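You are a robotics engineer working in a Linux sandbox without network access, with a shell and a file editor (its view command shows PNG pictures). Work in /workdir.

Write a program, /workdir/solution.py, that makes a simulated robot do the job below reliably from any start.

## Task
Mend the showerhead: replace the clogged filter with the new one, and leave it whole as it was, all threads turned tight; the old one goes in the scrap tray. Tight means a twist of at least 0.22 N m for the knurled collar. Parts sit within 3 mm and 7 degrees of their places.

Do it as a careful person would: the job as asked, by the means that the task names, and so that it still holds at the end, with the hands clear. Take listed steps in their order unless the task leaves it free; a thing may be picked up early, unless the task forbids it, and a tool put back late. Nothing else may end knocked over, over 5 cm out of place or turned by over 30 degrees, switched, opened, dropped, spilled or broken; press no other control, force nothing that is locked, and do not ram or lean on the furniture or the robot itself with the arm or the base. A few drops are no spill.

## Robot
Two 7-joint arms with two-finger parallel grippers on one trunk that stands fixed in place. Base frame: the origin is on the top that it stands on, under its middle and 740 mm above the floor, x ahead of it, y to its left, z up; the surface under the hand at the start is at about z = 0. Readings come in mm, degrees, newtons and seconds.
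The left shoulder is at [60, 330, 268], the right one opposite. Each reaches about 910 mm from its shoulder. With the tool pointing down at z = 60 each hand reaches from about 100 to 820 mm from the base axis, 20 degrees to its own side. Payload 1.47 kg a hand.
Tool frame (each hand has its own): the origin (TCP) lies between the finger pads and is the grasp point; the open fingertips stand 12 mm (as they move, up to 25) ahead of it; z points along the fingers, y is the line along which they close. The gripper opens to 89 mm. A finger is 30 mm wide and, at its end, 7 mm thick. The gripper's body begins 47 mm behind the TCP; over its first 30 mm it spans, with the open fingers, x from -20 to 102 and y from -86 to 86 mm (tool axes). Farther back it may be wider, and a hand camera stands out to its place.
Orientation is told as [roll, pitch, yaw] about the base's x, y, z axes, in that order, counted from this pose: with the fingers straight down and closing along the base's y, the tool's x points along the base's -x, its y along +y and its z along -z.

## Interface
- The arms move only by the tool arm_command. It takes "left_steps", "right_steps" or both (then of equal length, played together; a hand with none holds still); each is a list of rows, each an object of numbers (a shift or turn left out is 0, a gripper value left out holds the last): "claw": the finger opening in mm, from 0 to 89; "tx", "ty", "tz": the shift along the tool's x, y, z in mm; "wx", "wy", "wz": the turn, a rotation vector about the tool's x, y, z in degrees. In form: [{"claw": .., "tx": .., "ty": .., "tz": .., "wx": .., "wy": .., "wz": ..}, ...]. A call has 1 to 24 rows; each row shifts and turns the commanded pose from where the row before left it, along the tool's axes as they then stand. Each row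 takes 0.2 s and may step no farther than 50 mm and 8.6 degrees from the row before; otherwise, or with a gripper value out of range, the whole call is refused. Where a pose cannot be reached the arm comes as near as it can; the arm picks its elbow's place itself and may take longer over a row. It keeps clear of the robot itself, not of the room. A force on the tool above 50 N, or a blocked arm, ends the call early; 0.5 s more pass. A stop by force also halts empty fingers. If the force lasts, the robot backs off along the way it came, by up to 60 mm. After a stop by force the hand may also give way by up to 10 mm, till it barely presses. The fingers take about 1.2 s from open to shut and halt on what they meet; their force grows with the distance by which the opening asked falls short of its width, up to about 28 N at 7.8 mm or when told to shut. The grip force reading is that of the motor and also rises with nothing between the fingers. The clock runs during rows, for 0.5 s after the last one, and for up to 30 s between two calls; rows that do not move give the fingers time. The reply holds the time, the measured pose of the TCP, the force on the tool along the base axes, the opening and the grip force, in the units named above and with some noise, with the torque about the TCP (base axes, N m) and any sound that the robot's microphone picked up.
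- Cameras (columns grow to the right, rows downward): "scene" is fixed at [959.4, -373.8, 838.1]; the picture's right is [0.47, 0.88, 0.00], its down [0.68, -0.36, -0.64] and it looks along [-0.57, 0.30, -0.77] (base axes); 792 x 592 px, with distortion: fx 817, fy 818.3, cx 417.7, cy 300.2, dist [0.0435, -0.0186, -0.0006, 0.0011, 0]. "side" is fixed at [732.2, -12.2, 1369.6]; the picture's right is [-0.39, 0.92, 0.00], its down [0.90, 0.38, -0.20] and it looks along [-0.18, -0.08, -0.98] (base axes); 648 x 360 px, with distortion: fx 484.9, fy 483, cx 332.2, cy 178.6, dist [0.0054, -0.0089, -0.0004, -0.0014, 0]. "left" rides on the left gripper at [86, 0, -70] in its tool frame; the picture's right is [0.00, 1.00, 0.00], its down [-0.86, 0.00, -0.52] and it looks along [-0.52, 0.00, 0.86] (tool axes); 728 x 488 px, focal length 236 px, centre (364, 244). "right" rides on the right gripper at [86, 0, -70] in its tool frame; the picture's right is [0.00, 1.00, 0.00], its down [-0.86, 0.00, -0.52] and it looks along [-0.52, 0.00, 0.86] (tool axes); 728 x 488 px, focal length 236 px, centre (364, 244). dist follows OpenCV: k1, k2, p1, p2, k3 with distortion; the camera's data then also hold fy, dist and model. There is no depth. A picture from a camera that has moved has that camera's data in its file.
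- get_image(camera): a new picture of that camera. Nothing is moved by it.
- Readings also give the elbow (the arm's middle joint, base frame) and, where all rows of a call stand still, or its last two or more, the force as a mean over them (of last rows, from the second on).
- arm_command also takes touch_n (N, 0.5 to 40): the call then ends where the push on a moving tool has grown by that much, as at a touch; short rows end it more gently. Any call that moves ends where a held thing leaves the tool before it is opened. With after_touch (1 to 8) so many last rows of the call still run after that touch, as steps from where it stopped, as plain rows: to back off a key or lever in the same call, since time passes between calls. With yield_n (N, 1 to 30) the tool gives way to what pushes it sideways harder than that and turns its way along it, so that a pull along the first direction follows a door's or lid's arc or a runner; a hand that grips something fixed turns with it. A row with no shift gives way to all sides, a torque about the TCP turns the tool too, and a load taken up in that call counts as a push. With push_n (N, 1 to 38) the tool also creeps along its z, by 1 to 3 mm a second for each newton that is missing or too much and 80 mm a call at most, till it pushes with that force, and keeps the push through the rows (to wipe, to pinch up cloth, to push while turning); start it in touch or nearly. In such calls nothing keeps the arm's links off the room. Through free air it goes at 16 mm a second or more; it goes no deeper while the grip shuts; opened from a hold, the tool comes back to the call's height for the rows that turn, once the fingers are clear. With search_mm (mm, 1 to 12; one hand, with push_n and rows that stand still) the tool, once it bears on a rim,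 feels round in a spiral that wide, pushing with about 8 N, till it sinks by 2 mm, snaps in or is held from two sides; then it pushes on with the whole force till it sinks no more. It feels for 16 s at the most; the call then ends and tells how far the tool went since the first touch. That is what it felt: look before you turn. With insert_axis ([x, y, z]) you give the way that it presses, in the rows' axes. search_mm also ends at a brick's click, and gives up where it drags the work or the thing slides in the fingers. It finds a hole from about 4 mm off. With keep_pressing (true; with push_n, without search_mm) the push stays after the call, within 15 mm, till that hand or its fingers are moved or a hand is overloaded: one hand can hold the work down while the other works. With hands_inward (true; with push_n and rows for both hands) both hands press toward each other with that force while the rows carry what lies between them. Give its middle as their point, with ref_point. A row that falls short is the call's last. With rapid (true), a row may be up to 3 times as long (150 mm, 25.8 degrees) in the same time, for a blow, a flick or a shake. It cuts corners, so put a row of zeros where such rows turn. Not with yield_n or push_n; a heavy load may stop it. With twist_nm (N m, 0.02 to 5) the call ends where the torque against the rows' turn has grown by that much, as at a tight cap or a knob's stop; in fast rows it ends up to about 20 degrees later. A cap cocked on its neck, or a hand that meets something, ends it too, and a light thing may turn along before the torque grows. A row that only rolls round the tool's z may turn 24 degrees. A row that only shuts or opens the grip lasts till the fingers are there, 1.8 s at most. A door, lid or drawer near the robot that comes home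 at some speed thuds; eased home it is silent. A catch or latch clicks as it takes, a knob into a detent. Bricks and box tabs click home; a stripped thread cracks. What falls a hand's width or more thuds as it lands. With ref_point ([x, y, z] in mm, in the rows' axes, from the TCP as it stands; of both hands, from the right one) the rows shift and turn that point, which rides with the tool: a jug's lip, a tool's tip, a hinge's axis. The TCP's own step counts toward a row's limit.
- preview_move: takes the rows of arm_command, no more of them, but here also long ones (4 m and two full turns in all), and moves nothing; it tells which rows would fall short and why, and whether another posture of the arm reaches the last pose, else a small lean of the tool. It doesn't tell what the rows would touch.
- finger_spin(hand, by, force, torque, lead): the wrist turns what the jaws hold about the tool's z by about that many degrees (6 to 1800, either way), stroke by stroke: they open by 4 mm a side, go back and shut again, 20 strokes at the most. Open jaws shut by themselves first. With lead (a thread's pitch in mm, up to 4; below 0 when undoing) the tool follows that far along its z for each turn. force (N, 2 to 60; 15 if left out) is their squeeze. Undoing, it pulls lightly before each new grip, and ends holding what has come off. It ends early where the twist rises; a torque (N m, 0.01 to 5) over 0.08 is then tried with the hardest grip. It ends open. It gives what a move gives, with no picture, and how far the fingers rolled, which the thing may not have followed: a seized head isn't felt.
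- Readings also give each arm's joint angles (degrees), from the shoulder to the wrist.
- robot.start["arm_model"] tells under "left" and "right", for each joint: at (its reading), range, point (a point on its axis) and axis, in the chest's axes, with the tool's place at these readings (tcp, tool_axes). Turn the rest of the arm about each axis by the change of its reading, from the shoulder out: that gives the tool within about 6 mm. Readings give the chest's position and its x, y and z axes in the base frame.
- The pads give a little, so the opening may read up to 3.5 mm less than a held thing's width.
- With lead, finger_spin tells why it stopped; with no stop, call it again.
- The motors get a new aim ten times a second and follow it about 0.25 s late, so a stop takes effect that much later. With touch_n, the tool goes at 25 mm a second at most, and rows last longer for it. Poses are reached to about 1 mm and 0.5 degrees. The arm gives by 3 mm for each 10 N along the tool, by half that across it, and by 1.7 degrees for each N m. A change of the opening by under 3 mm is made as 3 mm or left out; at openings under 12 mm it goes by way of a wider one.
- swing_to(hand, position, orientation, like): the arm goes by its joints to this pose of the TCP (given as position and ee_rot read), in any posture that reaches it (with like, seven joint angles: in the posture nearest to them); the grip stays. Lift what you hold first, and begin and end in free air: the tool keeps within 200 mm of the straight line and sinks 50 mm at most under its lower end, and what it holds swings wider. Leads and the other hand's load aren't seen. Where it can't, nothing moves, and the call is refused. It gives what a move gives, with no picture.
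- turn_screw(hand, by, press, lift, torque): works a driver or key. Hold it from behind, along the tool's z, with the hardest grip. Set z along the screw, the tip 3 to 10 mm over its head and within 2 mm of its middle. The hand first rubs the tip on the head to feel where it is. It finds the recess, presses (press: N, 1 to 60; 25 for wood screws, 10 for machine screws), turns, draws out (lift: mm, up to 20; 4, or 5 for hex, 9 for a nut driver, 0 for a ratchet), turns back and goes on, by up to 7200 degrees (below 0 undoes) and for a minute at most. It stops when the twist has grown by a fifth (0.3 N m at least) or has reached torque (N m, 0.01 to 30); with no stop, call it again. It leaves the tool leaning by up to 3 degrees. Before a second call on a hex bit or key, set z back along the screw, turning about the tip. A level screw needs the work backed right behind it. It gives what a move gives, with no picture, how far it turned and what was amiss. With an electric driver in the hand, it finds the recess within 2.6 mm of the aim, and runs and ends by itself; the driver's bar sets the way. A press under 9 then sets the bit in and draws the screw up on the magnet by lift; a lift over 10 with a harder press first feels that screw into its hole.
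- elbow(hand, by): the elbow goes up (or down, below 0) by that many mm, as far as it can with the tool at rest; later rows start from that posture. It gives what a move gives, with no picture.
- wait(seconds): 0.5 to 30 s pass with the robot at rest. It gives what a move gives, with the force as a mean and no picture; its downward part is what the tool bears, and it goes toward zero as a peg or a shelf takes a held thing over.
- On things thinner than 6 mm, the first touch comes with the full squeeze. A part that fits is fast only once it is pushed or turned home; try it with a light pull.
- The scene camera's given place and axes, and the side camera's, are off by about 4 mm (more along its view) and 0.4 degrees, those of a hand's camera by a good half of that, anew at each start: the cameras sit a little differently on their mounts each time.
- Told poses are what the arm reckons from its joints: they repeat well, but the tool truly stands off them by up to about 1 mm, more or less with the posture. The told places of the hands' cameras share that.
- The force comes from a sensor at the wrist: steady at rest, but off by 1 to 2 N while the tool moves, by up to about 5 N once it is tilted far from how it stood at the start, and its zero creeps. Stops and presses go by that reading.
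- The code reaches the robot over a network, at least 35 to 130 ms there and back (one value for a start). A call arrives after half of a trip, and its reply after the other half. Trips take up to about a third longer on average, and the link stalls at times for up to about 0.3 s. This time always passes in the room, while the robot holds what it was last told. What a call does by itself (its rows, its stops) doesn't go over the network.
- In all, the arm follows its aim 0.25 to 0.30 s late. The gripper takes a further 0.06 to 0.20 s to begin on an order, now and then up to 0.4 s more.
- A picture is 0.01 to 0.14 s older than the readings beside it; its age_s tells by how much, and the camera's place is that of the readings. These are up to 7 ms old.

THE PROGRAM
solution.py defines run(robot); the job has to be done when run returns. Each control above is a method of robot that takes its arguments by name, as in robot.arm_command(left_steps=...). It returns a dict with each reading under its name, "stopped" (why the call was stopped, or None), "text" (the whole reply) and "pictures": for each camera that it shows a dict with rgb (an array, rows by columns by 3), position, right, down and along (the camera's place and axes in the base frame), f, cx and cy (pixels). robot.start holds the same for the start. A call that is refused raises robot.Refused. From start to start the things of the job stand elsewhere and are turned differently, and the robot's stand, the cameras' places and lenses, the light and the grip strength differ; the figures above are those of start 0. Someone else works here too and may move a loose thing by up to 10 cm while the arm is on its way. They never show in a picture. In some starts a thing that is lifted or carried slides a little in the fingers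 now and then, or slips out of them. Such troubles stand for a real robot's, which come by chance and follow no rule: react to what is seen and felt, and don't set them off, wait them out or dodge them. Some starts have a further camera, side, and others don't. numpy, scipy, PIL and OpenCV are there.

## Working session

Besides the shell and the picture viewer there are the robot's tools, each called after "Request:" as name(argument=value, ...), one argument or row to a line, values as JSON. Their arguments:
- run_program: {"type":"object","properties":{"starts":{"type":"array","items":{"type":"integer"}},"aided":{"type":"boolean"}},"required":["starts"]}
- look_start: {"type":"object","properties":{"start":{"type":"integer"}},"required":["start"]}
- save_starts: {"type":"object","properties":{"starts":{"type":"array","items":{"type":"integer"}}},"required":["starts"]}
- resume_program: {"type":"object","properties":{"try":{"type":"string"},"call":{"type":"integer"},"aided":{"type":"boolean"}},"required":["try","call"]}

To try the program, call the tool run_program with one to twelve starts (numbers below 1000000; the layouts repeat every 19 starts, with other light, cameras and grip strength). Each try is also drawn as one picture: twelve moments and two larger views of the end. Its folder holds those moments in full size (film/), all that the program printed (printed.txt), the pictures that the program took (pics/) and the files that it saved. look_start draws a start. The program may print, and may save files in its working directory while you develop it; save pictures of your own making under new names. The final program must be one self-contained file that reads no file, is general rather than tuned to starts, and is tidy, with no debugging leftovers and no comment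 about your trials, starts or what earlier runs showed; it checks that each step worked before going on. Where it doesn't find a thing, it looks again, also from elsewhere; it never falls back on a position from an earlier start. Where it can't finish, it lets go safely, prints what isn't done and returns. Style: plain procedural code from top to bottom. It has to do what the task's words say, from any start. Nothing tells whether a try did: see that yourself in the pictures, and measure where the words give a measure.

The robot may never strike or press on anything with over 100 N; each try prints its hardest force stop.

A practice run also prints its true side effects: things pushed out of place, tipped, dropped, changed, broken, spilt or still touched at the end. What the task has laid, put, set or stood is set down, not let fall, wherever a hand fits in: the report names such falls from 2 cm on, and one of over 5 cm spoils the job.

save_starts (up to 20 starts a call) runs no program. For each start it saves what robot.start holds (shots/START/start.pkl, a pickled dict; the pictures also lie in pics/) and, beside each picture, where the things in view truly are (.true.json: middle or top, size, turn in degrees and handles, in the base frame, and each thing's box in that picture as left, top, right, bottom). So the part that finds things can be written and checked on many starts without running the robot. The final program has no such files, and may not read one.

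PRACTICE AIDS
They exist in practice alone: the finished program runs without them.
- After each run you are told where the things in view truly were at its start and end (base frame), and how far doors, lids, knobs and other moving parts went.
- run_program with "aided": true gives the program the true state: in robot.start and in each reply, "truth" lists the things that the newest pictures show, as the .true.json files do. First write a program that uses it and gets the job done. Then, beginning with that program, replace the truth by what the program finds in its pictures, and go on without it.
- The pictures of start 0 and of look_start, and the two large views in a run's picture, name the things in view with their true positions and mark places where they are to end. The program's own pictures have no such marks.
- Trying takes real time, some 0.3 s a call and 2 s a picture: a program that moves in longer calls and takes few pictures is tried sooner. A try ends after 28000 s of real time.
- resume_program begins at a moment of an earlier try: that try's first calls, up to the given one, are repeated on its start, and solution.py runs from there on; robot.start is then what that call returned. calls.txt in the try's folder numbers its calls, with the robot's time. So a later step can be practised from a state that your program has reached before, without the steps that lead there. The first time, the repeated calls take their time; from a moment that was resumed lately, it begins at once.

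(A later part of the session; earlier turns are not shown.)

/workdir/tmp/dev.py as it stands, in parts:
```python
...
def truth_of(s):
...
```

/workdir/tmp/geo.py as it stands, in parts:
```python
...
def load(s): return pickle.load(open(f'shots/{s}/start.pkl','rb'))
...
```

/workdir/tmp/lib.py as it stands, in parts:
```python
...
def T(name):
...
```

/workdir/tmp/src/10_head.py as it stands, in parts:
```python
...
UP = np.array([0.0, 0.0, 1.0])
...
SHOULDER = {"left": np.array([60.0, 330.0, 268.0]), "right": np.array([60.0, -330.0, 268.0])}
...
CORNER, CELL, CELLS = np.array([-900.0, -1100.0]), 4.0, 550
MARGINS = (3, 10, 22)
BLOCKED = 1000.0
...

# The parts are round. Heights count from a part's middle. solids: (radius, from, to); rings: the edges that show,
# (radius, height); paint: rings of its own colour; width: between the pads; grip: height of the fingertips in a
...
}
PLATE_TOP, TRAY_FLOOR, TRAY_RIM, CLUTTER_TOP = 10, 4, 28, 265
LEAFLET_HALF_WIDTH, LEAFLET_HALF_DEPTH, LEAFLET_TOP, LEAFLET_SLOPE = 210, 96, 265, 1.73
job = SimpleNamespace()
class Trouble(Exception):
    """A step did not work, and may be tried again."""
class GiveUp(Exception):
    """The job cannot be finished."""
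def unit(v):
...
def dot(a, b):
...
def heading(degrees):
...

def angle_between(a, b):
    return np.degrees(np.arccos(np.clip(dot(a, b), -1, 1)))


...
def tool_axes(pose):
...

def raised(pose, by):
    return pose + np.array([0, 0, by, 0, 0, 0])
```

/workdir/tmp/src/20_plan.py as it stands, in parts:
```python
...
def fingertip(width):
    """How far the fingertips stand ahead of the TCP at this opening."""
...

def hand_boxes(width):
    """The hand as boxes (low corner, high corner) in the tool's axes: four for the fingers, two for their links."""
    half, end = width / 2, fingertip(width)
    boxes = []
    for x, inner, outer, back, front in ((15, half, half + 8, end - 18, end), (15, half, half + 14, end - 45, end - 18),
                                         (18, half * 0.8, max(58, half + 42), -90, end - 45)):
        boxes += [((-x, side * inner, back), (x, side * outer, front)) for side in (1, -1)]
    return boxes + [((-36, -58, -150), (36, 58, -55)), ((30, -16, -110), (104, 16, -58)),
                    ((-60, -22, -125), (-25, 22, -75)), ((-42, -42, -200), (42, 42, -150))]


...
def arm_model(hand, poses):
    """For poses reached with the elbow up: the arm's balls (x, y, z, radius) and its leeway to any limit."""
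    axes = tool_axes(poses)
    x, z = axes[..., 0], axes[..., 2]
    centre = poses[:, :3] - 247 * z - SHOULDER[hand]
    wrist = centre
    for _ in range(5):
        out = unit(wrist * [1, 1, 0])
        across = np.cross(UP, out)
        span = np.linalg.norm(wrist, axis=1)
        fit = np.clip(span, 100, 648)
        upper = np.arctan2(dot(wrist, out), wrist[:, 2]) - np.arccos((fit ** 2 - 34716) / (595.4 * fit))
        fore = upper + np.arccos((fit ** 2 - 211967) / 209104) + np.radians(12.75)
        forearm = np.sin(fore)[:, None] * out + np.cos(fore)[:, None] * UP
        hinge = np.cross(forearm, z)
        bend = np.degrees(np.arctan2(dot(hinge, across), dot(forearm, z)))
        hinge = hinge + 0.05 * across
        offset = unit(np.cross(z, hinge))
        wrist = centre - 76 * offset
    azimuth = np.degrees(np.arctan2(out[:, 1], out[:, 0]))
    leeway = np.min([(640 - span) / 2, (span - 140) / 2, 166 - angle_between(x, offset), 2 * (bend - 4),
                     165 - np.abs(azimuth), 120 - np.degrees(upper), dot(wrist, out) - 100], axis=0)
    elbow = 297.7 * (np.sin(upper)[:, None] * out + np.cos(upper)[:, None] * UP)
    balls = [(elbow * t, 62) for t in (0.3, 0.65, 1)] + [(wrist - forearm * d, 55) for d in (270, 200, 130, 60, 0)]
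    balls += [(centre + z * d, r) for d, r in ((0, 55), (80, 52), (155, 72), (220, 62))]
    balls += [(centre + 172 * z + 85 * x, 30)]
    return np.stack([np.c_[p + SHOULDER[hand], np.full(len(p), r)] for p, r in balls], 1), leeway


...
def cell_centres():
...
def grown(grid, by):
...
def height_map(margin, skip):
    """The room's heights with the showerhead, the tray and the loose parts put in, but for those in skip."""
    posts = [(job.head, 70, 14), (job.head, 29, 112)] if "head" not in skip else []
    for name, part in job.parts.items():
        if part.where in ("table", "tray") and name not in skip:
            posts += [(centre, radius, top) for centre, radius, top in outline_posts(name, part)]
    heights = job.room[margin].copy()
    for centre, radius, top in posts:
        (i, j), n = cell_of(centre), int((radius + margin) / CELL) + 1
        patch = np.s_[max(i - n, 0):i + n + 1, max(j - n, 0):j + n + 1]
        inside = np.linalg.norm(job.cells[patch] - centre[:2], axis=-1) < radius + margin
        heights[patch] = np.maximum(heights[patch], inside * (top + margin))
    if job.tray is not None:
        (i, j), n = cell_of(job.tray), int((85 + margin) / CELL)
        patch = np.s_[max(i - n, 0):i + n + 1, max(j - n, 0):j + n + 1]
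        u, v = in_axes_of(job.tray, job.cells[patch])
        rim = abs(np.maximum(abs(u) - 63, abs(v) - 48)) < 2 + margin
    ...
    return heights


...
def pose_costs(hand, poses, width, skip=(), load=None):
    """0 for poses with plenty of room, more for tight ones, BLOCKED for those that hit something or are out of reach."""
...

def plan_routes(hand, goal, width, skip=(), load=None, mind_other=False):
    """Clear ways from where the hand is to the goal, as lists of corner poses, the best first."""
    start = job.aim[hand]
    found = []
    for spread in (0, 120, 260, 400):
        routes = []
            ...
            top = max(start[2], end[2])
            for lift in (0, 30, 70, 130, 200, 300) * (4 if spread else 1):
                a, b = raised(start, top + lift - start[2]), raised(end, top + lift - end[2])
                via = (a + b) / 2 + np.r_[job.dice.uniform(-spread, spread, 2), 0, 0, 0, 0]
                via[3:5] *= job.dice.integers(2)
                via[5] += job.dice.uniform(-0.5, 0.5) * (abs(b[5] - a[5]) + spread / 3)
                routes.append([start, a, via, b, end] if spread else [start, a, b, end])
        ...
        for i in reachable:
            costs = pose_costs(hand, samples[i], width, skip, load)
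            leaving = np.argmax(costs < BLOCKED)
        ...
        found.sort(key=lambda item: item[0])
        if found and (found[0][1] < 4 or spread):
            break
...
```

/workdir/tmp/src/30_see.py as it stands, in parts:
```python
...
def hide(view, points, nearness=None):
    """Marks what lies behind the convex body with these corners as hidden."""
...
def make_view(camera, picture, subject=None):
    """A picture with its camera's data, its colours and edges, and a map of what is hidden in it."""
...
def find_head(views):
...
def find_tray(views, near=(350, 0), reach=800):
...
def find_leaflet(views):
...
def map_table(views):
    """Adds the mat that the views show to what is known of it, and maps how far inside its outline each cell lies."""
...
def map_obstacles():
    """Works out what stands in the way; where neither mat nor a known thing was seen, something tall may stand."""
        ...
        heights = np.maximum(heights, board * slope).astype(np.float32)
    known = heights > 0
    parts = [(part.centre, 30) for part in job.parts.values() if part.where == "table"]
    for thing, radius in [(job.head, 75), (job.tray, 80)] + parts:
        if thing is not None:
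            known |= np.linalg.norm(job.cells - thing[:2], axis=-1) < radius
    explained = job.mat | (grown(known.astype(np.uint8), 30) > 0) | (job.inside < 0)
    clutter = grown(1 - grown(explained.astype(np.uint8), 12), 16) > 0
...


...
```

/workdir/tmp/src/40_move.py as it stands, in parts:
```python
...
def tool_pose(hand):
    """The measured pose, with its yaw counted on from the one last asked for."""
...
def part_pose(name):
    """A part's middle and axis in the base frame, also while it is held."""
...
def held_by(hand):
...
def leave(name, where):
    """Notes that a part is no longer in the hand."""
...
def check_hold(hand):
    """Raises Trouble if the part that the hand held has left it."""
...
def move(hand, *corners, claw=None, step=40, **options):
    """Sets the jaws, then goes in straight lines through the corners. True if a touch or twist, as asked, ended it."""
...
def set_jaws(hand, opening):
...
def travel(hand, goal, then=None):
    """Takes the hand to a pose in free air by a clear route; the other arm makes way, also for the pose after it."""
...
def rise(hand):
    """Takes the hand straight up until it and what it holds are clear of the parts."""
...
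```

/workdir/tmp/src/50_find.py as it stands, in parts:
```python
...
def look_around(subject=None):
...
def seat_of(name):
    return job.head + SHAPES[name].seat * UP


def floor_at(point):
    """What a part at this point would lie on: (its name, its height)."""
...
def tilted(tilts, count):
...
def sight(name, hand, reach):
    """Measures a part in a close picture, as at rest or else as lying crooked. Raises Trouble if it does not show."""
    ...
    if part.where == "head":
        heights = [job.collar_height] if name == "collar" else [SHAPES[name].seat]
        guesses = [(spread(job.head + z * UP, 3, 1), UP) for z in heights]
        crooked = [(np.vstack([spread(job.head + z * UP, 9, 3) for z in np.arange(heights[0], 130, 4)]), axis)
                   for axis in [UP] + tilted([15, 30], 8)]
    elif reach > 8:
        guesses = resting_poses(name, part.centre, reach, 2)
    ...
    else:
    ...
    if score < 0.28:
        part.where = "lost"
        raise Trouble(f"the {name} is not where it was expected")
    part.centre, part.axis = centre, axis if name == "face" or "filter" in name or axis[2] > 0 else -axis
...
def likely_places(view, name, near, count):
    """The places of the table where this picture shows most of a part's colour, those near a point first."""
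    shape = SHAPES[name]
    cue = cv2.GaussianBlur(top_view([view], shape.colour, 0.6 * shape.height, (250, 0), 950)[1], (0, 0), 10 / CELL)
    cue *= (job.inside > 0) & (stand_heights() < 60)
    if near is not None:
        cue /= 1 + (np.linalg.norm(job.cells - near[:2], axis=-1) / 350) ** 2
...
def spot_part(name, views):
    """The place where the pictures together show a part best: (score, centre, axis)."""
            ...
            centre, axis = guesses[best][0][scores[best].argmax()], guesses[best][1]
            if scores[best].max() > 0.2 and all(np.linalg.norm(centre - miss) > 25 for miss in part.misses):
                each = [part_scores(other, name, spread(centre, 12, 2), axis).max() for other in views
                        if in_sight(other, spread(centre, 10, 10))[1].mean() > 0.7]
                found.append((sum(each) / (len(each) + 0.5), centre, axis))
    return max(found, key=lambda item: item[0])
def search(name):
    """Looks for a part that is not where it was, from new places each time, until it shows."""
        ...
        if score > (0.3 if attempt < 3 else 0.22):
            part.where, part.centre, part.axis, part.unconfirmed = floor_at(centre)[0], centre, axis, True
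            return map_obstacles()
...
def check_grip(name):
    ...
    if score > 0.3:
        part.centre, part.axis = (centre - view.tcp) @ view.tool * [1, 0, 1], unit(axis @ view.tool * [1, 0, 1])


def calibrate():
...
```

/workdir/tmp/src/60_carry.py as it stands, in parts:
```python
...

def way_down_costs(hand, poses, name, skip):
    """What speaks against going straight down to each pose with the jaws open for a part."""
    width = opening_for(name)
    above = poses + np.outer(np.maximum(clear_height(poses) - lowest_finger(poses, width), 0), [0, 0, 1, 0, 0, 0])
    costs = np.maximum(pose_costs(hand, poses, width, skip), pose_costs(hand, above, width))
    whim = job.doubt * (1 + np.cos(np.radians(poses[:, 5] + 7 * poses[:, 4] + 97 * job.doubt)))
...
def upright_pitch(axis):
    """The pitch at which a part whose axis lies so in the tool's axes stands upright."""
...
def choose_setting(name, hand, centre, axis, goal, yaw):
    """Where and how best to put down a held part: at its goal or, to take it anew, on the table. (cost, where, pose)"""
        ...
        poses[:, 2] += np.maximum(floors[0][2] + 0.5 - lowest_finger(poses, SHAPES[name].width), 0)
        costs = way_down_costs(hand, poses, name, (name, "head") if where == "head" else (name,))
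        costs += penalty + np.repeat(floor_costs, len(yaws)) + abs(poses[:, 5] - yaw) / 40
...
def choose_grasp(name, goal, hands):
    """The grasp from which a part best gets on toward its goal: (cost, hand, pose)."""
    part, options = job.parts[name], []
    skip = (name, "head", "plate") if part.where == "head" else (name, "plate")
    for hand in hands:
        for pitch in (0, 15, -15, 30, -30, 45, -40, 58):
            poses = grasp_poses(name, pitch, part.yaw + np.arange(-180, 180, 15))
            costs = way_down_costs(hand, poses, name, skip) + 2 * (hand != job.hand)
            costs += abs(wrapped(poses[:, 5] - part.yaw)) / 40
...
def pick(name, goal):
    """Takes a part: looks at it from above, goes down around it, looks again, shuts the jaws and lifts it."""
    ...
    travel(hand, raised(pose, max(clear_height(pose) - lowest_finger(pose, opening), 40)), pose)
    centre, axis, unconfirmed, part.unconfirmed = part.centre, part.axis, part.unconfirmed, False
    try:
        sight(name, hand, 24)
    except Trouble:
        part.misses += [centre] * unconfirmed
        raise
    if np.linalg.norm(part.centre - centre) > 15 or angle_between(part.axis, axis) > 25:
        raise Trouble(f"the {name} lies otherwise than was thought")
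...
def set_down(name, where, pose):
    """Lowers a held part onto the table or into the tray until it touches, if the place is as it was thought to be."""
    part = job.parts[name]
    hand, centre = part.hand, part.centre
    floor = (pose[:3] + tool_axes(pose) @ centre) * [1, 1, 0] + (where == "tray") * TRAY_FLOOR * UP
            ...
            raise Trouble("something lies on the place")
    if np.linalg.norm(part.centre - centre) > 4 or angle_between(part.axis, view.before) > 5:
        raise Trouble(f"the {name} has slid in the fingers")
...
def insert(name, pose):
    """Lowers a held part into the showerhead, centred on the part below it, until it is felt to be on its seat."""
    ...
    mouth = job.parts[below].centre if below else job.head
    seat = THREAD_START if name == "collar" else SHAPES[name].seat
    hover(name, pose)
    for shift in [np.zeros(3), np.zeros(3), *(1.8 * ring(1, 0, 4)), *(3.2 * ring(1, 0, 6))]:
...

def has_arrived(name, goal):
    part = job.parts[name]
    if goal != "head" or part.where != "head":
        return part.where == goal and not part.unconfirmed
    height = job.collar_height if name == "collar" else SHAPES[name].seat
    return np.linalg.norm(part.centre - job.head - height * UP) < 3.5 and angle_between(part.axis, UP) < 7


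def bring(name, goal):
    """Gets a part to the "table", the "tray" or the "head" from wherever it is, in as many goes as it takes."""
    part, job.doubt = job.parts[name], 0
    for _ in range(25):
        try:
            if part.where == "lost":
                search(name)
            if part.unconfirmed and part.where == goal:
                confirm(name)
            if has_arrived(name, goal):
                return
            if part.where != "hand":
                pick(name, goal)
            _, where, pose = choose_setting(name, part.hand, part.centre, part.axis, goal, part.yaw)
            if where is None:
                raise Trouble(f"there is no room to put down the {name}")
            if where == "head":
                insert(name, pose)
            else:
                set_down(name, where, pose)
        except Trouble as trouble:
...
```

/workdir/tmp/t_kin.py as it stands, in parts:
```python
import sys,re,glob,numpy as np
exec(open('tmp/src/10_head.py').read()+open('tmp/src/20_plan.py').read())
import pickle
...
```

```bash
cd /workdir; python3 - <<'EOF'
import re
def sub(f,a,b,n=1):
    s=open(f).read(); assert a in s,(f,a); open(f,'w').write(s.replace(a,b) if n==0 else s.replace(a,b,n))
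H='tmp/src/10_head.py'; P='tmp/src/20_plan.py'; S='tmp/src/30_see.py'; F='tmp/src/50_find.py'; C='tmp/src/60_carry.py'
s=open(H).read()
i=s.index('# The parts are round'); j=s.index('PLATE_TOP, TRAY')
s=s[:i]+'''# The parts are round, and their heights count from their middles. width: between the pads; grip: where the fingertips
# reach down to; solids: (radius, from, to); rings: the edges that show, (radius, height); paint: rings of its colour;
# dots: radii of the circles of holes on its top. In the showerhead, its middle is at the height entry as it meets the
# part below it, and at the height seat when it is home.
FILTER = dict(radius=18, height=60, width=35, grip=9, entry=111, seat=74, below=None, dots=[],
              solids=[(17.5, -30, 22), (5, 22, 30)],
              rings=[(16.8, 22), (17.4, 14.8), (17.8, -22.4), (18, -30), (3.8, 29.1)],
              paint=[(11, 22), (17.8, 19), (17.8, -27), (2, 30), (5, 26)])
SHAPES = {
    "collar": SimpleNamespace(
        radius=29, height=20.5, width=57, grip=-7.5, entry=121.7, seat=79, below="face", colour=None, dots=[], paint=[],
        solids=[(28.9, -10.2, 10.2)], rings=[(27.4, 10.2), (22.5, 10.2), (28.6, -9.4), (22.5, -10.2)]),
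    "face": SimpleNamespace(
        radius=24.5, height=30.5, width=44, grip=-3.5, entry=121.3, seat=96.2, below="disc", colour="grey",
        dots=[5.05, 11.07, 17.06], paint=[(8, 15.2), (14, 15.2), (22, 8), (22, -4), (22, -15.2)],
        solids=[(22.1, -12.7, 15.2), (24.7, -15.2, -12.7)], rings=[(20.6, 14.9), (24.7, -14.6), (19, -15.2)]),
    "disc": SimpleNamespace(
        radius=18, height=9, width=35, grip=-3.5, entry=108.5, seat=101.5, below="new filter", colour="orange",
        dots=[12.7], paint=[(9, 4.5), (16.5, 4.5), (17.8, 0), (9, -4.5), (16.5, -4.5)],
        solids=[(18, -4.5, 4.5)], rings=[(18, 4.2), (5.5, 3.5), (18, -4), (5.5, -3.5)]),
    "old filter": SimpleNamespace(colour="brown", **FILTER),
    "new filter": SimpleNamespace(colour="blue", **FILTER),
}
THREAD_START, THREAD_PITCH, STROKE_OPENING, TIGHT = 85, 2, 68, 0.4
'''+s[j:]
s=s.replace('''def angle_between(a, b):''','''def bearing(v):
    return np.degrees(np.arctan2(v[..., 1], v[..., 0]))


def wrapped(degrees):
    return (degrees + 180) % 360 - 180


def angle_between(a, b):''')
s=s.replace('''def raised(pose, by):
    return pose + np.array([0, 0, by, 0, 0, 0])
''','''def poses_at(points, pitch, yaw):
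    return np.stack(np.broadcast_arrays(*np.atleast_2d(points).T, 0.0, pitch, yaw), -1)


def raised(pose, by):
    return pose + np.multiply.outer(by, [0, 0, 1, 0, 0, 0])


def ring(radius, z=0.0, count=16):
    return radius * heading(np.arange(count) * 360 / count) + z * UP


def spread(centre, reach, step, axes=np.eye(3)[:2]):
    """A square of points around a centre."""
    span = np.arange(-reach, reach + 0.1, step)
    return centre + np.stack(np.meshgrid(span, span), -1).reshape(-1, 2) @ axes


def frame_of(axis, toward):
    """Axes whose z is the given axis and whose x points as nearly as it can toward a direction."""
    x = unit(toward - dot(toward, axis) * axis + 1e-6 * np.array([1, 2, 3]))
    return np.stack([x, np.cross(axis, x), axis], -1)


def body_points(name, axis, margin=0):
    """Points on the rims of a part, from its middle."""
    rims = [ring(radius + margin, z) for radius, low, high in SHAPES[name].solids for z in (low, high)]
    return np.vstack(rims) @ frame_of(axis, UP).T


def support(name, axis):
    """How far a part reaches below its middle."""
    return -body_points(name, axis)[:, 2].min()
''')
open(H,'w').write(s)
s=open(S).read()
s=re.sub(r'def ring\(radius.*?\n\n\n','',s,1,re.S); s=re.sub(r'def frame_of\(axis.*?\n\n\n','',s,1,re.S); s=re.sub(r'def spread\(centre.*?\n\n\n','',s,1,re.S)
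s=s.replace('''            shape = SHAPES[name]
            body = np.vstack([ring(shape.radius + 3, z) for z in (-shape.height / 2, shape.height / 2)])
            hide(view, centre + body @ frame_of(axis, view.eye - centre).T)
''','''            hide(view, centre + body_points(name, axis, 3))
''')
s=s.replace('''    parts = [(part.centre, 30) for part in job.parts.values() if part.where == "table"]
    for thing, radius in [(job.head, 75), (job.tray, 80)] + parts:
        if thing is not None:
            known |= np.linalg.norm(job.cells - thing[:2], axis=-1) < radius
    explained = job.mat | (grown''','''    parts = [(part.centre, 60) for part in job.parts.values() if part.where == "table"]
    for thing, radius in [(job.head, 105), (job.tray, 110)] + parts:
        if thing is not None:
            job.mat |= np.linalg.norm(job.cells - thing[:2], axis=-1) < radius
    explained = job.mat | (grown''')
s=s.replace('''    known = heights > 0
''','').replace('grown(known.astype(np.uint8), 30)','grown(heights, 30)')
open(S,'w').write(s)
sub(P,'''def hand_boxes(width):''','''def lowest_finger(pose, width):
    """The height of the fingers' lowest corner."""
    pitch = np.radians(pose[..., 4])
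    return pose[..., 2] - fingertip(width) * np.cos(pitch) - 15 * abs(np.sin(pitch))


def clear_height(pose):
    """The height from which on a hand or its load passes over the parts near this pose."""
    return np.where(np.linalg.norm(pose[..., :2] - job.head[:2], axis=-1) < 105, 128.0, 75.0)


def hand_boxes(width):''')
sub(P,'''    posts = [(job.head, 70, 14), (job.head, 29, 112)] if "head" not in skip else []
''','''    posts = []
    if job.head is not None and "head" not in skip:
        posts = [(job.head, 32, 112)] + [(job.head, 65, PLATE_TOP)] * (margin > MARGINS[0])
''')
sub(P,'def plan_routes(hand, goal, width, skip=(), load=None, mind_other=False):','def plan_routes(hand, goal, width, load=None, mind_other=False):')
sub(P,'pose_costs(hand, samples[i], width, skip, load)','pose_costs(hand, samples[i], width, load=load)')
s=open(P).read(); s=s.replace('for spread in (0, 120','for scatter in (0, 120').replace('if spread else','if scatter else').replace('(-spread, spread, 2)','(-scatter, scatter, 2)').replace('+ spread / 3','+ scatter / 3').replace('or spread)','or scatter)').replace('np.degrees(np.arctan2(out[:, 1], out[:, 0]))','bearing(out)'); open(P,'w').write(s)

sub(F,'''        part.where = "lost"
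        raise Trouble(f"the {name} is not where''','''        part.where, part.misses = "lost", part.misses + [part.centre]
        raise Trouble(f"the {name} is not where''')
sub(F,'''            if scores[best].max() > 0.2 and all(np.linalg.norm(centre - miss) > 25 for miss in part.misses):
''','''            if scores[best].max() > 0.2:
                misses = sum(np.linalg.norm(centre - miss) < 20 for miss in part.misses)
''')
sub(F,'found.append((sum(each) / (len(each) + 0.5), centre, axis))','found.append((sum(each) / (len(each) + 0.5) * 0.7 ** misses, centre, axis))')
sub(F,'part.where, part.centre, part.axis, part.unconfirmed = floor_at(centre)[0], centre, axis, True','part.where, part.centre, part.axis = floor_at(centre)[0], centre, axis')
sub(F,'''unit(axis @ view.tool * [1, 0, 1])
''','''unit(axis @ view.tool * [1, 0, 1])
    return view
''')
sub(F,'''        heights = [job.collar_height] if name == "collar" else [SHAPES[name].seat]
        guesses = [(spread(job.head + z * UP, 3, 1), UP) for z in heights]
        crooked = [(np.vstack([spread(job.head + z * UP, 9, 3) for z in np.arange(heights[0], 130, 4)]), axis)
                   for axis in [UP] + tilted([15, 30], 8)]
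''','''        guesses = [(spread(seat_of(name), 3, 1), UP)]
        places = np.vstack([spread(seat_of(name) + z * UP, 9, 3) for z in np.arange(0, 135 - SHAPES[name].seat, 4)])
        crooked = [(places, axis) for axis in [UP] + tilted([15, 30], 8)]
''')
sub(F,'''    return job.head + SHAPES[name].seat * UP
''','''    return job.head + (job.collar_height if name == "collar" else SHAPES[name].seat) * UP
''')
sub(C,'''    above = poses + np.outer(np.maximum(clear_height(poses) - lowest_finger(poses, width), 0), [0, 0, 1, 0, 0, 0])
''','''    above = raised(poses, np.maximum(clear_height(poses) - lowest_finger(poses, width), 40))
''')
sub(C,'''    skip = (name, "head", "plate") if part.where == "head" else (name, "plate")
''','')
sub(C,'way_down_costs(hand, poses, name, skip) + 2','way_down_costs(hand, poses, name, part.where) + 2')
sub(C,'way_down_costs(hand, poses, name, (name, "head") if where == "head" else (name,))','way_down_costs(hand, poses, name, where)')
sub(C,'def way_down_costs(hand, poses, name, skip):','def way_down_costs(hand, poses, name, where):')
sub(C,'pose_costs(hand, poses, width, skip)','pose_costs(hand, poses, width, (name, where))')
sub(C,'''    centre, axis, unconfirmed, part.unconfirmed = part.centre, part.axis, part.unconfirmed, False
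    try:
        sight(name, hand, 24)
    except Trouble:
        part.misses += [centre] * unconfirmed
        raise
''','''    centre, axis = part.centre, part.axis
    sight(name, hand, 24)
''')
sub(C,'hand, centre = part.hand, part.centre','hand, centre, axis = part.hand, part.centre, part.axis')
sub(C,'view.before','axis')
sub(C,'''    seat = THREAD_START if name == "collar" else SHAPES[name].seat
''','''    seat = seat_of(name)[2]
''')
s=open(C).read(); i=s.index('def has_arrived')
s=s[:i]+'''def has_arrived(name, goal):
    part = job.parts[name]
    if part.where == goal == "head":
        return np.linalg.norm(part.centre - seat_of(name)) < 3.5 and angle_between(part.axis, UP) < 7
    return part.where == goal


def bring(name, goal):
    """Gets a part to the "table", the "tray" or the "head", by way of the table if it must be taken anew."""
    part = job.parts[name]
    for _ in range(5):
        if part.where == "lost":
            search(name)
        if has_arrived(name, goal):
            return
        if part.where != "hand":
            pick(name, goal)
        _, where, pose = choose_setting(name, part.hand, part.centre, part.axis, goal, part.yaw)
        if where is None:
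            raise Trouble(f"there is no room to put down the {name}")
        if where == "head":
            insert(name, pose)
        else:
            set_down(name, where, pose)
    raise Trouble(f"the {name} does not get to the {goal}")


'''
open(C,'w').write(s)
EOF
cat > tmp/src/70_job.py <<'EOF'
# ---------------------------------------------------------------- the collar's thread

def turning_pose(yaw, lower=0.0):
    shape = SHAPES["collar"]
    return poses_at(job.head + (job.collar_height + shape.grip + fingertip(shape.width) - lower) * UP, 0, yaw)[0]


def choose_hand():
    """Picks the hand that works at the showerhead, and the yaws between which it has room to turn the collar."""
    yaws, options = np.arange(0, 360, 10), []
    for hand in SHOULDER:
        job.hand = hand
        poses = np.array([turning_pose(yaw) for yaw in yaws])
        above = pose_costs(hand, raised(poses, 55), 76)
        costs = np.maximum(pose_costs(hand, poses, STROKE_OPENING, ("head",)), above)
        errands = sum(min(choose_grasp(name, goal, hands)[0], 80)
                      for name, goal, hands in (("old filter", "tray", [hand]), ("new filter", "head", SHOULDER)))
        for stroke, penalty in ((120, 0), (90, 4), (60, 10), (40, 20)):
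            for i, yaw in enumerate(yaws):
                window = np.roll(costs, -i)[:stroke // 10 + 1]
                options.append((2 * window.max() + window.mean() + penalty + errands / 8, hand, yaw, stroke, above))
    cost, job.hand, yaw, stroke, above = min(options, key=lambda option: option[0])
    if cost >= BLOCKED:
        look_toward(job.hand, job.head)
        look_around()
        map_obstacles()
        raise Trouble("neither hand has room to turn the collar")
    job.yaws = np.array([yaw, yaw + stroke], float)
    job.view_yaws = [end + way * 10 * np.cumprod(above[(int(end) // 10 + way * np.arange(1, 7)) % 36] < 3).sum()
                     for end, way in zip(job.yaws, (-1, 1))]
    for part in job.parts.values():
        part.yaw = job.yaws.mean()


def reach_collar(yaw):
    pose = turning_pose(yaw)
    set_jaws(job.hand, STROKE_OPENING)
    travel(job.hand, raised(pose, 55), pose)
    if move(job.hand, pose, step=5, touch_n=6):
        raise Trouble("the fingers met something on the way to the collar")


def grip_collar(yaw):
    """Opens the jaws around the collar, turns them to a yaw and shuts them. Gives the twist read while they are open."""
    move(job.hand, turning_pose(yaw), claw=STROKE_OPENING)
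    rest = job.reading[job.hand + "_torque"][2]
    if abs(set_jaws(job.hand, 0) - SHAPES["collar"].width) > 4:
        raise Trouble("the jaws did not shut on the collar")
    return rest


def unscrew():
    """Undoes the collar stroke by stroke until a light pull lifts it, and keeps it in the hand."""
    (low, high), hand, collar = job.yaws, job.hand, job.parts["collar"]
    rise_per_stroke = THREAD_PITCH * (high - low) / 360
    reach_collar(low)
    for _ in range(int(2600 / (high - low))):
        grip_collar(low)
        job.collar_height = min(job.collar_height + rise_per_stroke, THREAD_START)
        move(hand, turning_pose(high))
        if job.collar_height > THREAD_START - 1 and not move(hand, turning_pose(high, -10), step=2, touch_n=5):
            shape = SHAPES["collar"]
            collar.where, collar.hand, collar.width, collar.yaw = "hand", hand, shape.width, high
            collar.centre, collar.axis = (fingertip(shape.width) + shape.grip) * UP, -UP
            job.collar_height = THREAD_START
            return check_hold(hand)
    raise Trouble("the collar does not come off")


def screw_on():
    """Turns the collar down until the twist rises, then tightens it in small steps, reading the twist after each."""
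    (low, high), hand = job.yaws, job.hand
    reach_collar(high)
    for _ in range(int(1900 / (high - low))):
        grip_collar(high)
        end = turning_pose(low, 1 + THREAD_PITCH * (high - low) / 360)
        stopped = move(hand, turning_pose(high, 1), end, twist_nm=0.28)
        descent = THREAD_PITCH * (high - job.aim[hand][5]) / 360
        job.collar_height = max(job.collar_height - descent, SHAPES["collar"].seat)
        if stopped:
            break
    rest, twists = grip_collar(high), [0, 0]
    for yaw in np.arange(high - 3, low, -3):
        move(hand, turning_pose(yaw))
        twists.append(abs(job.reading[hand + "_torque"][2] - rest))
        if min(twists[-2:]) > TIGHT:
            break
    set_jaws(hand, STROKE_OPENING)
    rise(hand)
    if sorted(twists)[-2] < 0.3:
        raise Trouble("the collar does not get tight")
    print(f"The collar is tightened with {max(twists):.2f} N m.")


def check_whole():
    """Looks whether the face and the collar sit where they did at first."""
    job.collar_height = SHAPES["collar"].seat
    for name in ("face", "collar"):
        job.parts[name].where = "head"
        sight(name, job.hand, 0)
        if not has_arrived(name, "head"):
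            raise Trouble(f"the {name} does not sit in its place")


# ---------------------------------------------------------------- the job

def begin(robot, start):
    vars(job).clear()
    job.robot, job.reading, job.dice, job.doubt = robot, dict(start), np.random.default_rng(0), 0
    job.head = job.tray = job.leaflet = None
    job.collar_height = SHAPES["collar"].seat
    job.parts = {name: SimpleNamespace(where="head", centre=None, axis=UP, yaw=0, misses=[]) for name in SHAPES}
    job.parts["new filter"].where = "lost"
    job.cells, job.mat, job.spoiled = cell_centres(), np.zeros((CELLS, CELLS), bool), []
    job.cameras, job.aim, job.mount, job.mount_error = list(start["pictures"]), {}, {}, {}
    for hand in SHOULDER:
        pose, picture = tool_pose(hand), start["pictures"][hand]
        axes = np.array([picture["right"], picture["down"], picture["along"]])
        job.mount[hand] = (picture["position"] - pose[:3]) @ tool_axes(pose), axes @ tool_axes(pose)
        job.aim[hand], job.mount_error[hand] = pose, np.zeros(3)


def get_clear():
    """Opens empty jaws that are shut on something, and takes both hands up from the parts."""
    for hand in SHOULDER:
        if not held_by(hand) and job.reading[hand + "_finger_force"] > 8 and job.reading[hand + "_width"] > 4:
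            set_jaws(hand, min(job.reading[hand + "_width"] + 12, 89))
        if job.head is not None:
            rise(hand)


def persist(tries, step, *arguments):
    """Does a step, and after any trouble gets clear and does it again, each time less bound to its first choices."""
    for attempt in range(tries):
        job.doubt = attempt / 2
        try:
            if attempt:
                get_clear()
            return step(*arguments)
        except Trouble as trouble:
            print(f"Trouble: {trouble}.")
            reason = trouble
    raise GiveUp(reason)


def withdraw():
    """Sets down what a hand still holds, and takes both hands high up."""
    for hand in SHOULDER:
        try:
            if held_by(hand):
                persist(3, bring, held_by(hand), "table")
        except GiveUp:
            if held_by(hand):
                leave(held_by(hand), "lost")
                move(hand, raised(job.aim[hand], -job.aim[hand][2]), step=5, touch_n=4)
    persist(3, get_clear)
    for hand in SHOULDER:
        if job.aim[hand][2] < 280:
            look_toward(hand, job.head)


def run(robot):
    begin(robot, robot.start)
    steps = [("finding the showerhead and the tray", 1, survey, robot.start),
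             ("finding the new filter", 3, search, "new filter"),
             ("choosing a hand", 4, choose_hand),
             ("measuring the showerhead", 3, calibrate),
             ("undoing the collar", 4, unscrew),
             ("laying the collar aside", 15, bring, "collar", "table"),
             ("laying the spray face aside", 15, bring, "face", "table"),
             ("laying the diffuser disc aside", 15, bring, "disc", "table"),
             ("putting the clogged filter in the scrap tray", 15, bring, "old filter", "tray"),
             ("putting the new filter in", 20, bring, "new filter", "head"),
             ("putting the diffuser disc back", 20, bring, "disc", "head"),
             ("putting the spray face back", 20, bring, "face", "head"),
             ("putting the collar back", 20, bring, "collar", "head"),
             ("tightening the collar", 3, screw_on),
             ("checking the showerhead", 2, check_whole)]
    try:
        while steps:
            persist(*steps[0][1:])
            steps.pop(0)
    except GiveUp as reason:
        print(f"Stopped, as {reason}. Not done: {'; '.join(step[0] for step in steps)}.")
    try:
        withdraw()
    except (Trouble, GiveUp) as reason:
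        print(f"The hands are not clear: {reason}.")
    if not steps:
        print("The new filter is in, the showerhead is whole and tight, and the clogged filter is in the scrap tray.")
EOF
cat > tmp/t_plan.py <<'EOF'
exec(open('tmp/dev.py').read())
for s in map(int,sys.argv[1:]):
    d=geo.load(s); T=truth_of(s); begin(None,d); t0=time.time()
    views=[make_view(c,p) for c,p in d['pictures'].items()]
    map_table(views); job.head=find_head(views); job.tray=find_tray(views); job.leaflet=find_leaflet(views); map_obstacles()
    for name in ("collar", "face", "disc", "old filter"): job.parts[name].centre = seat_of(name)
    views=[make_view(c,p,'new filter') for c,p in d['pictures'].items()]
    t1=time.time(); sc,c,a=spot_part('new filter',views); t2=time.time()
    print(s,'filter',round(sc,2),None if c is None else (c-T['new filter']['centre']).round(),None if a is None else a.round(1),round(t2-t1,1),end=' | ')
    p=job.parts['new filter']; p.where='table'; p.centre=np.array(T['new filter']['centre']); map_obstacles()
    look_toward=look_around=lambda *a:None
    try: choose_hand()
    except Trouble as e: print(e); continue
    print(job.hand,job.yaws,np.array(job.view_yaws),round(time.time()-t2,1))
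    for n,g,hs in (('face','table',[job.hand]),('old filter','tray',[job.hand]),('new filter','head',SHOULDER)):
        t0=time.time(); c,h,pose=choose_grasp(n,g,hs)
        if h is None: print('    ',n,'none'); continue
        A=tool_axes(pose); p=job.parts[n]; c2,w,p2=choose_setting(n,h,(p.centre-pose[:3])@A,p.axis@A,g,pose[5])
        print('    ',n,round(c,1),h,pose.round().astype(int),'->',w,p2.round().astype(int),round(c2,1),round(time.time()-t0,1))
EOF
python3 tmp/t_plan.py 0 1 2 3 4 5 6 7 8 9 10 11 12 13 14 15 16 17 18
```

```text
0 filter 0.63 [ 0. -2. 14.] [0. 0. 1.] 2.8 | left [  0. 120.] [-30. 180.] 1.9
     face 2.4 left [402 -74 116   0   0  60] -> table [ 402 -194   55    0    0   60] 2.4 0.7
     old filter 6.1 left [402 -74 107   0   0  60] -> tray [678  -1  81   0   0  60] 5.1 0.6
     new filter 1.0 left [269 -78  63   0   0  60] -> head [402 -74 121   0   0  60] 0.0 0.5
1 filter 0.6 [-4.  2. 14.] [0. 0. 1.] 2.4 | left [  0. 120.] [-50. 180.] 2.9
     face 2.4 left [ 274 -254  116    0    0   60] -> table [ 250 -134   55    0    0   60] 2.4 0.5
     old filter 17.3 left [ 276 -251  112    0   30   60] -> tray [ 266 -466   86    0   30  100] 11.3 1.3
     new filter 4.0 left [210 -17  63   0   0  60] -> head [ 274 -254  121    0    0   60] 0.0 0.7
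2 filter 0.66 [ 1. -3. 14.] [0. 0. 1.] 2.0 | right [ 60. 180.] [ 50. 240.] 2.1
     face 2.4 right [499 -75 116   0   0 120] -> table [ 571 -171   55    0    0  120] 2.4 0.4
     old filter 1.2 right [499 -75 107   0   0 120] -> tray [ 706 -100   81    0    0  120] 0.2 0.4
     new filter 1.0 right [378 -42  63   0   0 120] -> head [499 -75 121   0   0 120] 0.0 0.5
3 filter 0.59 [-10. -12.  14.] [0. 0. 1.] 1.7 | left [  0. 120.] [-30. 180.] 2.2
     face 2.6 left [221  94 116   0   0  60] -> table [269 -26  55   0   0  60] 2.6 0.8
     old filter 1.0 left [221  94 107   0   0  60] -> tray [ 194 -166   81    0    0   60] 0.0 0.3
     new filter 3.2 left [134 -16  63   0   0 150] -> head [221  94 121   0   0 150] 0.0 0.5
4 filter 0.5 [ 3. -1. 14.] [0. 0. 1.] 2.7 | right [100. 220.] [ 90. 280.] 2.6
     face 2.4 right [230  48 116   0   0 160] -> table [302 -48  55   0   0 160] 2.4 0.6
     old filter 1.0 right [230  48 107   0   0 160] -> tray [ 164 -110   81    0    0  160] 0.0 0.4
     new filter 11.5 right [191 241  66   0 -15 100] -> head [230  46 124   0 -15 100] 2.5 0.9
5 filter 0.54 [ 0.  9. 14.] [0. 0. 1.] 1.4 | left [  0. 120.] [-50. 180.] 2.5
     face 2.4 left [226 -98 116   0   0  60] -> table [202  22  55   0   0  60] 2.4 0.4
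     old filter 1.0 left [226 -98 107   0   0  60] -> tray [ 254 -312   81    0    0   60] 0.0 0.3
     new filter 6.4 left [147 177  66   0 -15  75] -> head [226 -99 124   0 -15  75] 2.5 0.9
6 filter 0.57 [ 3. -7. 14.] [0. 0. 1.] 3.2 | left [  0. 120.] [-50. 180.] 2.8
     face 2.4 left [178   1 116   0   0  60] -> table [298  25  55   0   0  60] 2.4 0.5
     old filter 2.5 left [178   1 107   0   0  60] -> tray [  94 -194   81    0    0   40] 1.5 0.4
     new filter 7.4 left [222 327  66   0  15  45] -> head [179   2 124   0  15  45] 2.5 0.8
7 filter 0.66 [ 0. -5. 14.] [0. 0. 1.] 2.7 | right [ 60. 180.] [ 50. 240.] 1.9
     face 2.4 right [501 -82 116   0   0 120] -> table [ 501 -202   55    0    0  120] 2.4 0.5
     old filter 1.6 right [501 -82 107   0   0 120] -> tray [696 -66  81   0   0 120] 0.6 0.4
     new filter 1.0 right [ 227 -132   63    0    0  120] -> head [501 -82 121   0   0 120] 0.0 0.5
8 filter 0.38 [ 4.  7. 14.] [0. 0. 1.] 2.4 | left [ 70. 160.] [ 10. 220.] 1.9
     face 2.4 left [ 79 -95 116   0   0 115] -> table [ 175 -167   55    0    0  115] 2.4 0.5
     old filter 1.0 left [ 79 -95 107   0   0 115] -> tray [194  98  81   0   0 115] 0.0 0.3
     new filter 1.0 left [ 216 -322   63    0    0  115] -> head [ 79 -95 121   0   0 115] 0.0 0.5
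9 filter 0.63 [ 3.  0. 14.] [0. 0. 1.] 1.8 | right [100. 220.] [ 90. 280.] 1.9
     face 2.9 right [309 194 116   0   0 160] -> table [213 266  55   0   0 180] 2.9 0.7
     old filter 1.0 right [309 194 107   0   0 160] -> tray [158  94  81   0   0 160] 0.0 0.3
     new filter 6.4 right [457 262  66   0  15 175] -> head [307 194 124   0  15 175] 2.5 0.9
10 filter 0.59 [ 6.  2. 14.] [0. 0. 1.] 2.2 | left [  0. 120.] [-30. 180.] 2.1
     face 2.4 left [399 -78 116   0   0  60] -> table [ 399 -198   55    0    0   60] 2.4 0.5
     old filter 8.2 left [399 -76 110   0  15  60] -> tray [ 649 -135   84    0   15  140] 4.7 0.7
     new filter 1.0 left [ 194 -194   63    0    0   60] -> head [399 -78 121   0   0  60] 0.0 0.7
11 filter 0.65 [-3.  1. 14.] [0. 0. 1.] 2.6 | left [  0. 120.] [-40. 180.] 1.8
     face 2.4 left [230   2 116   0   0  60] -> table [ 254 -118   55    0    0   60] 2.4 0.5
     old filter 1.5 left [230   2 107   0   0  60] -> tray [  88 -162   81    0    0   40] 0.5 0.4
     new filter 1.4 left [319  70  63   0   0  75] -> head [230   2 121   0   0  75] 0.0 0.5
12 filter 0.45 [-1.  0. 14.] [0. 0. 1.] 2.4 | right [100. 220.] [ 90. 280.] 2.3
     face 2.9 right [300 199 116   0   0 160] -> table [204 271  55   0   0 180] 2.9 0.7
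     old filter 1.5 right [300 199 107   0   0 160] -> tray [128  96  81   0   0 180] 0.5 0.3
     new filter 7.5 right [366 341  66   0  15 220] -> head [299 198 124   0  15 220] 2.5 0.8
13 filter 0.53 [-1.  7. 14.] [0. 0. 1.] 1.7 | left [  0. 120.] [-20. 180.] 3.6
     face 2.4 left [498 -74 116   0   0  60] -> table [ 426 -170   55    0    0   60] 2.4 0.6
     old filter 13.0 left [499 -71 112   0  30  60] -> tray [742 -71  86   0  30 120] 7.0 1.2
     new filter 1.0 left [ 167 -162   63    0    0   60] -> head [498 -74 121   0   0  60] 0.0 0.5
14 filter 0.59 [-8. -5. 14.] [0. 0. 1.] 2.2 | left [  0. 120.] [-40. 180.] 1.9
     face 2.6 left [174  49 116   0   0  60] -> table [294   1  55   0   0  60] 2.6 0.8
     old filter 1.0 left [174  49 107   0   0  60] -> tray [ 172 -130   81    0    0   60] 0.0 0.3
     new filter 1.4 left [272 133  63   0   0  75] -> head [174  49 121   0   0  75] 0.0 0.5
15 filter 0.29 [ 7. -4. 14.] [0. 0. 1.] 2.1 | left [  0. 120.] [-50. 180.] 5.2
     face 2.4 left [ 274 -255  116    0    0   60] -> table [ 250 -135   55    0    0   60] 2.4 0.5
     old filter 34.1 left [ 273 -256  110    0  -15   60] -> tray [ 236 -504   58    0   40  100] 30.6 2.1
     new filter 12.6 left [ 95 -16  66   0 -15 165] -> head [ 275 -255  124    0  -15  165] 2.5 0.5
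16 filter 0.64 [ 6.  2. 14.] [0. 0. 1.] 2.6 | left [  0. 120.] [-10. 180.] 3.3
     face 2.4 left [550 -26 116   0   0  60] -> table [ 478 -122   55    0    0   60] 2.4 0.5
     old filter 12.9 left [548 -29 112   0 -30  60] -> tray [820  78  86   0 -30   0] 6.9 1.0
     new filter 1.0 left [ 355 -132   63    0    0   60] -> head [550 -26 121   0   0  60] 0.0 0.4
17 filter 0.51 [-4. -1. 14.] [0. 0. 1.] 3.7 | right [110. 200.] [100. 200.] 2.2
     face 2.8 right [172 149 116   0   0 140] -> table [268  77  55   0   0 140] 2.4 0.5
     old filter 4.0 right [172 149 107   0   0 155] -> tray [142 -62  81   0   0 155] 3.0 0.5
     new filter 13.9 right [ 27  93  66   0 -15 230] -> head [174 148 124   0 -15 150] 4.5 0.5
18 filter 0.42 [ 0. 12. 14.] [0. 0. 1.] 2.4 | left [  0. 120.] [-30. 180.] 2.5
     face 2.4 left [405 -78 116   0   0  60] -> table [ 333 -174   55    0    0   60] 2.4 0.6
     old filter 3.5 left [405 -78 107   0   0  60] -> tray [702  42  81   0   0  60] 2.5 0.4
     new filter 1.7 left [ 366 -291   63    0    0   60] -> head [405 -78 121   0   0  60] 0.0 0.6<stdin>:79: DeprecationWarning: 'count' is passed as positional argument
```

```bash
cd /workdir; ls tmp/src; python3 - <<'EOF'
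H='tmp/src/10_head.py'
s=open(H).read()
a='''    x = unit(toward - dot(toward, axis) * axis + 1e-6 * np.array([1, 2, 3]))
    return np.stack([x, np.cross(axis, x), axis], -1)
'''
assert a in s
s=s.replace(a,'''    y = unit(np.cross(axis, toward + np.array([1e-4, 2e-4, 0])))
    return np.stack([np.cross(y, axis), y, axis], -1)
''')
open(H,'w').write(s)
EOF
cat > tmp/debug_tail.py <<'EOF'


# ================================================================ development logging only
import time as _time
_NAMES = {"collar": "knurled collar", "face": "spray face", "disc": "diffuser disc", "old filter": "clogged filter", "new filter": "new filter"}
_D = SimpleNamespace(truth=[], pics=0, calls=0, score=0, t=0)
def _true(name):
    for t in _D.truth:
        if t["name"] == _NAMES[name]: return t
def _tt(name):
    t = _true(name)
    return "" if t is None else f"TRUE {t['centre']} tilt {t['tilt']} yaw {t['yaw']}"
def _f(v, n=1): return np.round(np.asarray(v, float), n).tolist()
class _Robot:
    def __init__(self, robot): self._r = robot; self.start = robot.start; self.Refused = robot.Refused
    def __getattr__(self, name):
        def call(**k):
            r = getattr(self._r, name)(**k); _D.calls += 1; _D.t = r.get("t", _D.t)
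            if name == "get_image": _D.pics += 1; _D.truth = r.get("truth", [])
            if name == "preview_move" and "every row" not in r["text"]: print("      preview:", r["text"][:300].replace("\n", " "))
            ex = {k: v for k, v in r.items() if not k.startswith(("left_", "right_", "chest", "text", "truth", "pictures", "stopped", "t")) and "allow" not in k}
            if ex and name not in ("preview_move",): print("      extra:", name, str(ex)[:300])
            return r
        return call
def _wrap(fn, before=None, after=None):
    old = globals()[fn]
    def new(*a, **k):
        if before: before(*a, **k)
        r = old(*a, **k)
        if after: after(r, *a, **k)
        return r
    globals()[fn] = new
def _tag(): return f"[c{_D.calls} p{_D.pics} t{_D.t:.0f}]"
def _bf(r, *a, **k): _D.scores = getattr(_D, "scores", []) + [round(float(r[0]), 2)]
_wrap("best_fit", after=_bf)
def _sc():
    s, _D.scores = getattr(_D, "scores", []), []
    return s
def _s0(*a, **k): _sc()
def _sight(r, name, hand, reach):
    p = job.parts[name]; print("   sight", _tag(), name, hand, _sc(), p.where, _f(p.centre), _f(p.axis, 2), _tt(name))
_wrap("sight", _s0, _sight)
def _cg0(name): _sc(); _D.prev = job.parts[name].centre.copy(), job.parts[name].axis.copy()
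def _cg(r, name):
    p = job.parts[name]; print("   grip ", _tag(), name, _sc(), "in hand", _f(p.centre), round(upright_pitch(p.axis), 1), "change", _f(p.centre - _D.prev[0]), "->", _f(part_pose(name)[0]), _tt(name))
_wrap("check_grip", _cg0, _cg)
_wrap("persist", lambda n, step, *a: print("==", _tag(), step.__name__, [x for x in a if isinstance(x, str)], "cpu", round(_time.process_time())))
_wrap("travel", after=lambda r, hand, goal, then=None: print("   travel", _tag(), hand, _f(goal, 0), "off", _f(tool_pose(hand) - job.aim[hand]), "j", _f(job.reading[hand + "_joint angles"], 0)))
_wrap("make_way", after=lambda r, hand, path: print("   make_way", hand, _f(job.aim[hand], 0)))
_wrap("choose_hand", after=lambda r: print("   hand", job.hand, job.yaws, job.view_yaws))
_wrap("survey", after=lambda r, s: print("   head", _f(job.head), "tray", _f(job.tray), "leaflet", None if job.leaflet is None else _f(job.leaflet), job.cameras))
_wrap("calibrate", _s0, lambda r: print("   head", _f(job.head), "error", _f(job.mount_error[job.hand], 2), _sc(), _tt("face")))
_wrap("spot_part", after=lambda r, name, v: print("   spot", _tag(), name, round(float(r[0]), 2), r[1] is not None and (_f(r[1]), _f(r[2], 2))))
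def _mv(r, hand, *c, **k):
    if k.get("touch_n") or k.get("twist_nm") or getattr(_D, "all", 0):
        n = held_by(hand)
        print("      move", _tag(), r, _f(tool_pose(hand)), "goal", _f(c[-1]), "F", job.reading[hand + "_wrist_force"], "T", job.reading[hand + "_torque"], "w", job.reading[hand + "_width"], _f(part_pose(n)[0]) if n else "")
_wrap("move", after=_mv)
_run = run
def run(robot):
    _run(_Robot(robot))
    print("END", _tag(), "cpu", round(_time.process_time()))
EOF
cat > tmp/build.sh <<'EOF'
#!/bin/bash
cd /workdir
cat tmp/src/[0-9]*.py > solution.py
for f in "$@"; do cat tmp/$f.py >> solution.py; done
python3 -m py_compile solution.py && python3 -m pyflakes solution.py 2>/dev/null | head; wc -l solution.py
EOF
chmod +x tmp/build.sh; tmp/build.sh debug_tail; python3 tmp/t_plan.py 0 15 17
```

```text
10_head.py
20_plan.py
30_see.py
40_move.py
50_find.py
60_carry.py
70_job.py
1538 solution.py
0 filter 0.65 [3. 3. 0.] [0. 0. 1.] 2.9 | right [ 70. 190.] [ 60. 250.] 2.3
     face 2.4 right [402 -74 116   0   0 130] -> table [ 498 -146   35    0    0  130] 2.4 0.6
     old filter 6.3 right [402 -74 107   0   0 130] -> tray [678  -1  67   0   0 130] 5.3 0.7
     new filter 2.0 right [269 -78  63   0   0 130] -> head [402 -74 107   0   0 130] 1.0 0.5
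15 filter 0.5 [ -1. -11.   0.] [0. 0. 1.] 3.0 | left [  0. 120.] [-50. 180.] 4.7
     face 2.4 left [ 274 -255  116    0    0   60] -> table [ 250 -135   35    0    0   60] 2.4 0.6
     old filter 34.1 left [ 273 -256  110    0  -15   60] -> tray [ 236 -504   58    0   40  100] 30.6 2.2
     new filter 13.6 left [ 95 -16  66   0 -15 165] -> head [ 275 -255  110    0  -15  165] 3.5 0.6
17 filter 0.51 [-4. -3.  0.] [0. 0. 1.] 4.6 | right [110. 200.] [100. 200.] 2.5
     face 2.8 right [172 149 116   0   0 140] -> table [268  77  35   0   0 140] 2.4 0.5
     old filter 4.0 right [172 149 107   0   0 155] -> tray [142 -62  67   0   0 155] 3.0 0.5
     new filter 14.4 right [ 27  93  66   0 -15 230] -> head [174 148 110   0 -15 170] 5.0 0.7
```

Request:
run_program(
  starts=[0],
  aided=true,
)

```text
start 0: the program crashed; ended at 7 s after 3 calls; force stops 0; side effects: none; picture: runs/015_start0/film.png
truly, at the start (base frame, mm): new filter middle [269.0, -78.0, 30.0], turned 75.0 degrees; spray face middle [400.0, -75.0, 96.0], turned 0.0 degrees; knurled collar middle [400.0, -75.0, 79.0], turned 0.0 degrees; scrap tray top [696.0, -2.0, 4.0], turned -7.0 degrees; leaflet middle [284.0, 122.0, 133.0], turned 6.0 degrees
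truly, at the end (base frame, mm): new filter middle [269.0, -78.0, 30.0], turned 75.0 degrees; spray face middle [400.0, -75.0, 96.0], turned 0.0 degrees; knurled collar middle [400.0, -75.0, 79.0], turned 0.0 degrees; scrap tray top [696.0, -2.0, 4.0], turned -7.0 degrees; leaflet middle [284.0, 122.0, 133.0], turned 6.0 degrees
== [c0 p0 t0] new [] cpu 1
      extra: elbow {'left hand out of reach, approached as far as the arm can': 'row 1'}
      extra: elbow {'right hand out of reach, approached as far as the arm can': 'row 1'}
Traceback (most recent call last):
  File "solution.py", line 1537, in run
    _run(_Robot(robot))
    ~~~~^^^^^^^^^^^^^^^
  File "solution.py", line 1467, in run
    persist(*steps[0][1:])
    ~~~~~~~^^^^^^^^^^^^^^^
  File "solution.py", line 1505, in new
    r = old(*a, **k)
  File "solution.py", line 1425, in persist
    return step(*arguments)
  File "solution.py", line 1505, in new
    r = old(*a, **k)
  File "solution.py", line 900, in survey
    look_toward(hand, somewhere(shoulder * [6, 0.5, 0], 350) if attempt else shoulder * [2, 0.3, 0])
    ~~~~~~~~~~~^^^^^^^^^^^^^^^^^^^^^^^^^^^^^^^^^^^^^^^^^^^^^^^^^^^^^^^^^^^^^^^^^^^^^^^^^^^^^^^^^^^^^
  File "solution.py", line 860, in look_toward
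    return travel(hand, poses[i])
  File "solution.py", line 1505, in new
    r = old(*a, **k)
  File "solution.py", line 848, in travel
    if follow(hand, route):
       ~~~~~~^^^^^^^^^^^^^
  File "solution.py", line 810, in follow
    move(hand, *between(np.repeat(corners, 2, axis=0), step - 0.1, 8)[len(corners) > 1:], step=step)
    ~~~~^^^^^^^^^^^^^^^^^^^^^^^^^^^^^^^^^^^^^^^^^^^^^^^^^^^^^^^^^^^^^^^^^^^^^^^^^^^^^^^^^^^^^^^^^^^^
  File "solution.py", line 1505, in new
    r = old(*a, **k)
  File "solution.py", line 771, in move
    rows = [{"claw": float(claw)}] * (claw is not None and first == 0) + rows_along(path)
                     ~~~~~^^^^^^
TypeError: float() argument must be a string or a real number, not 'NoneType'
```

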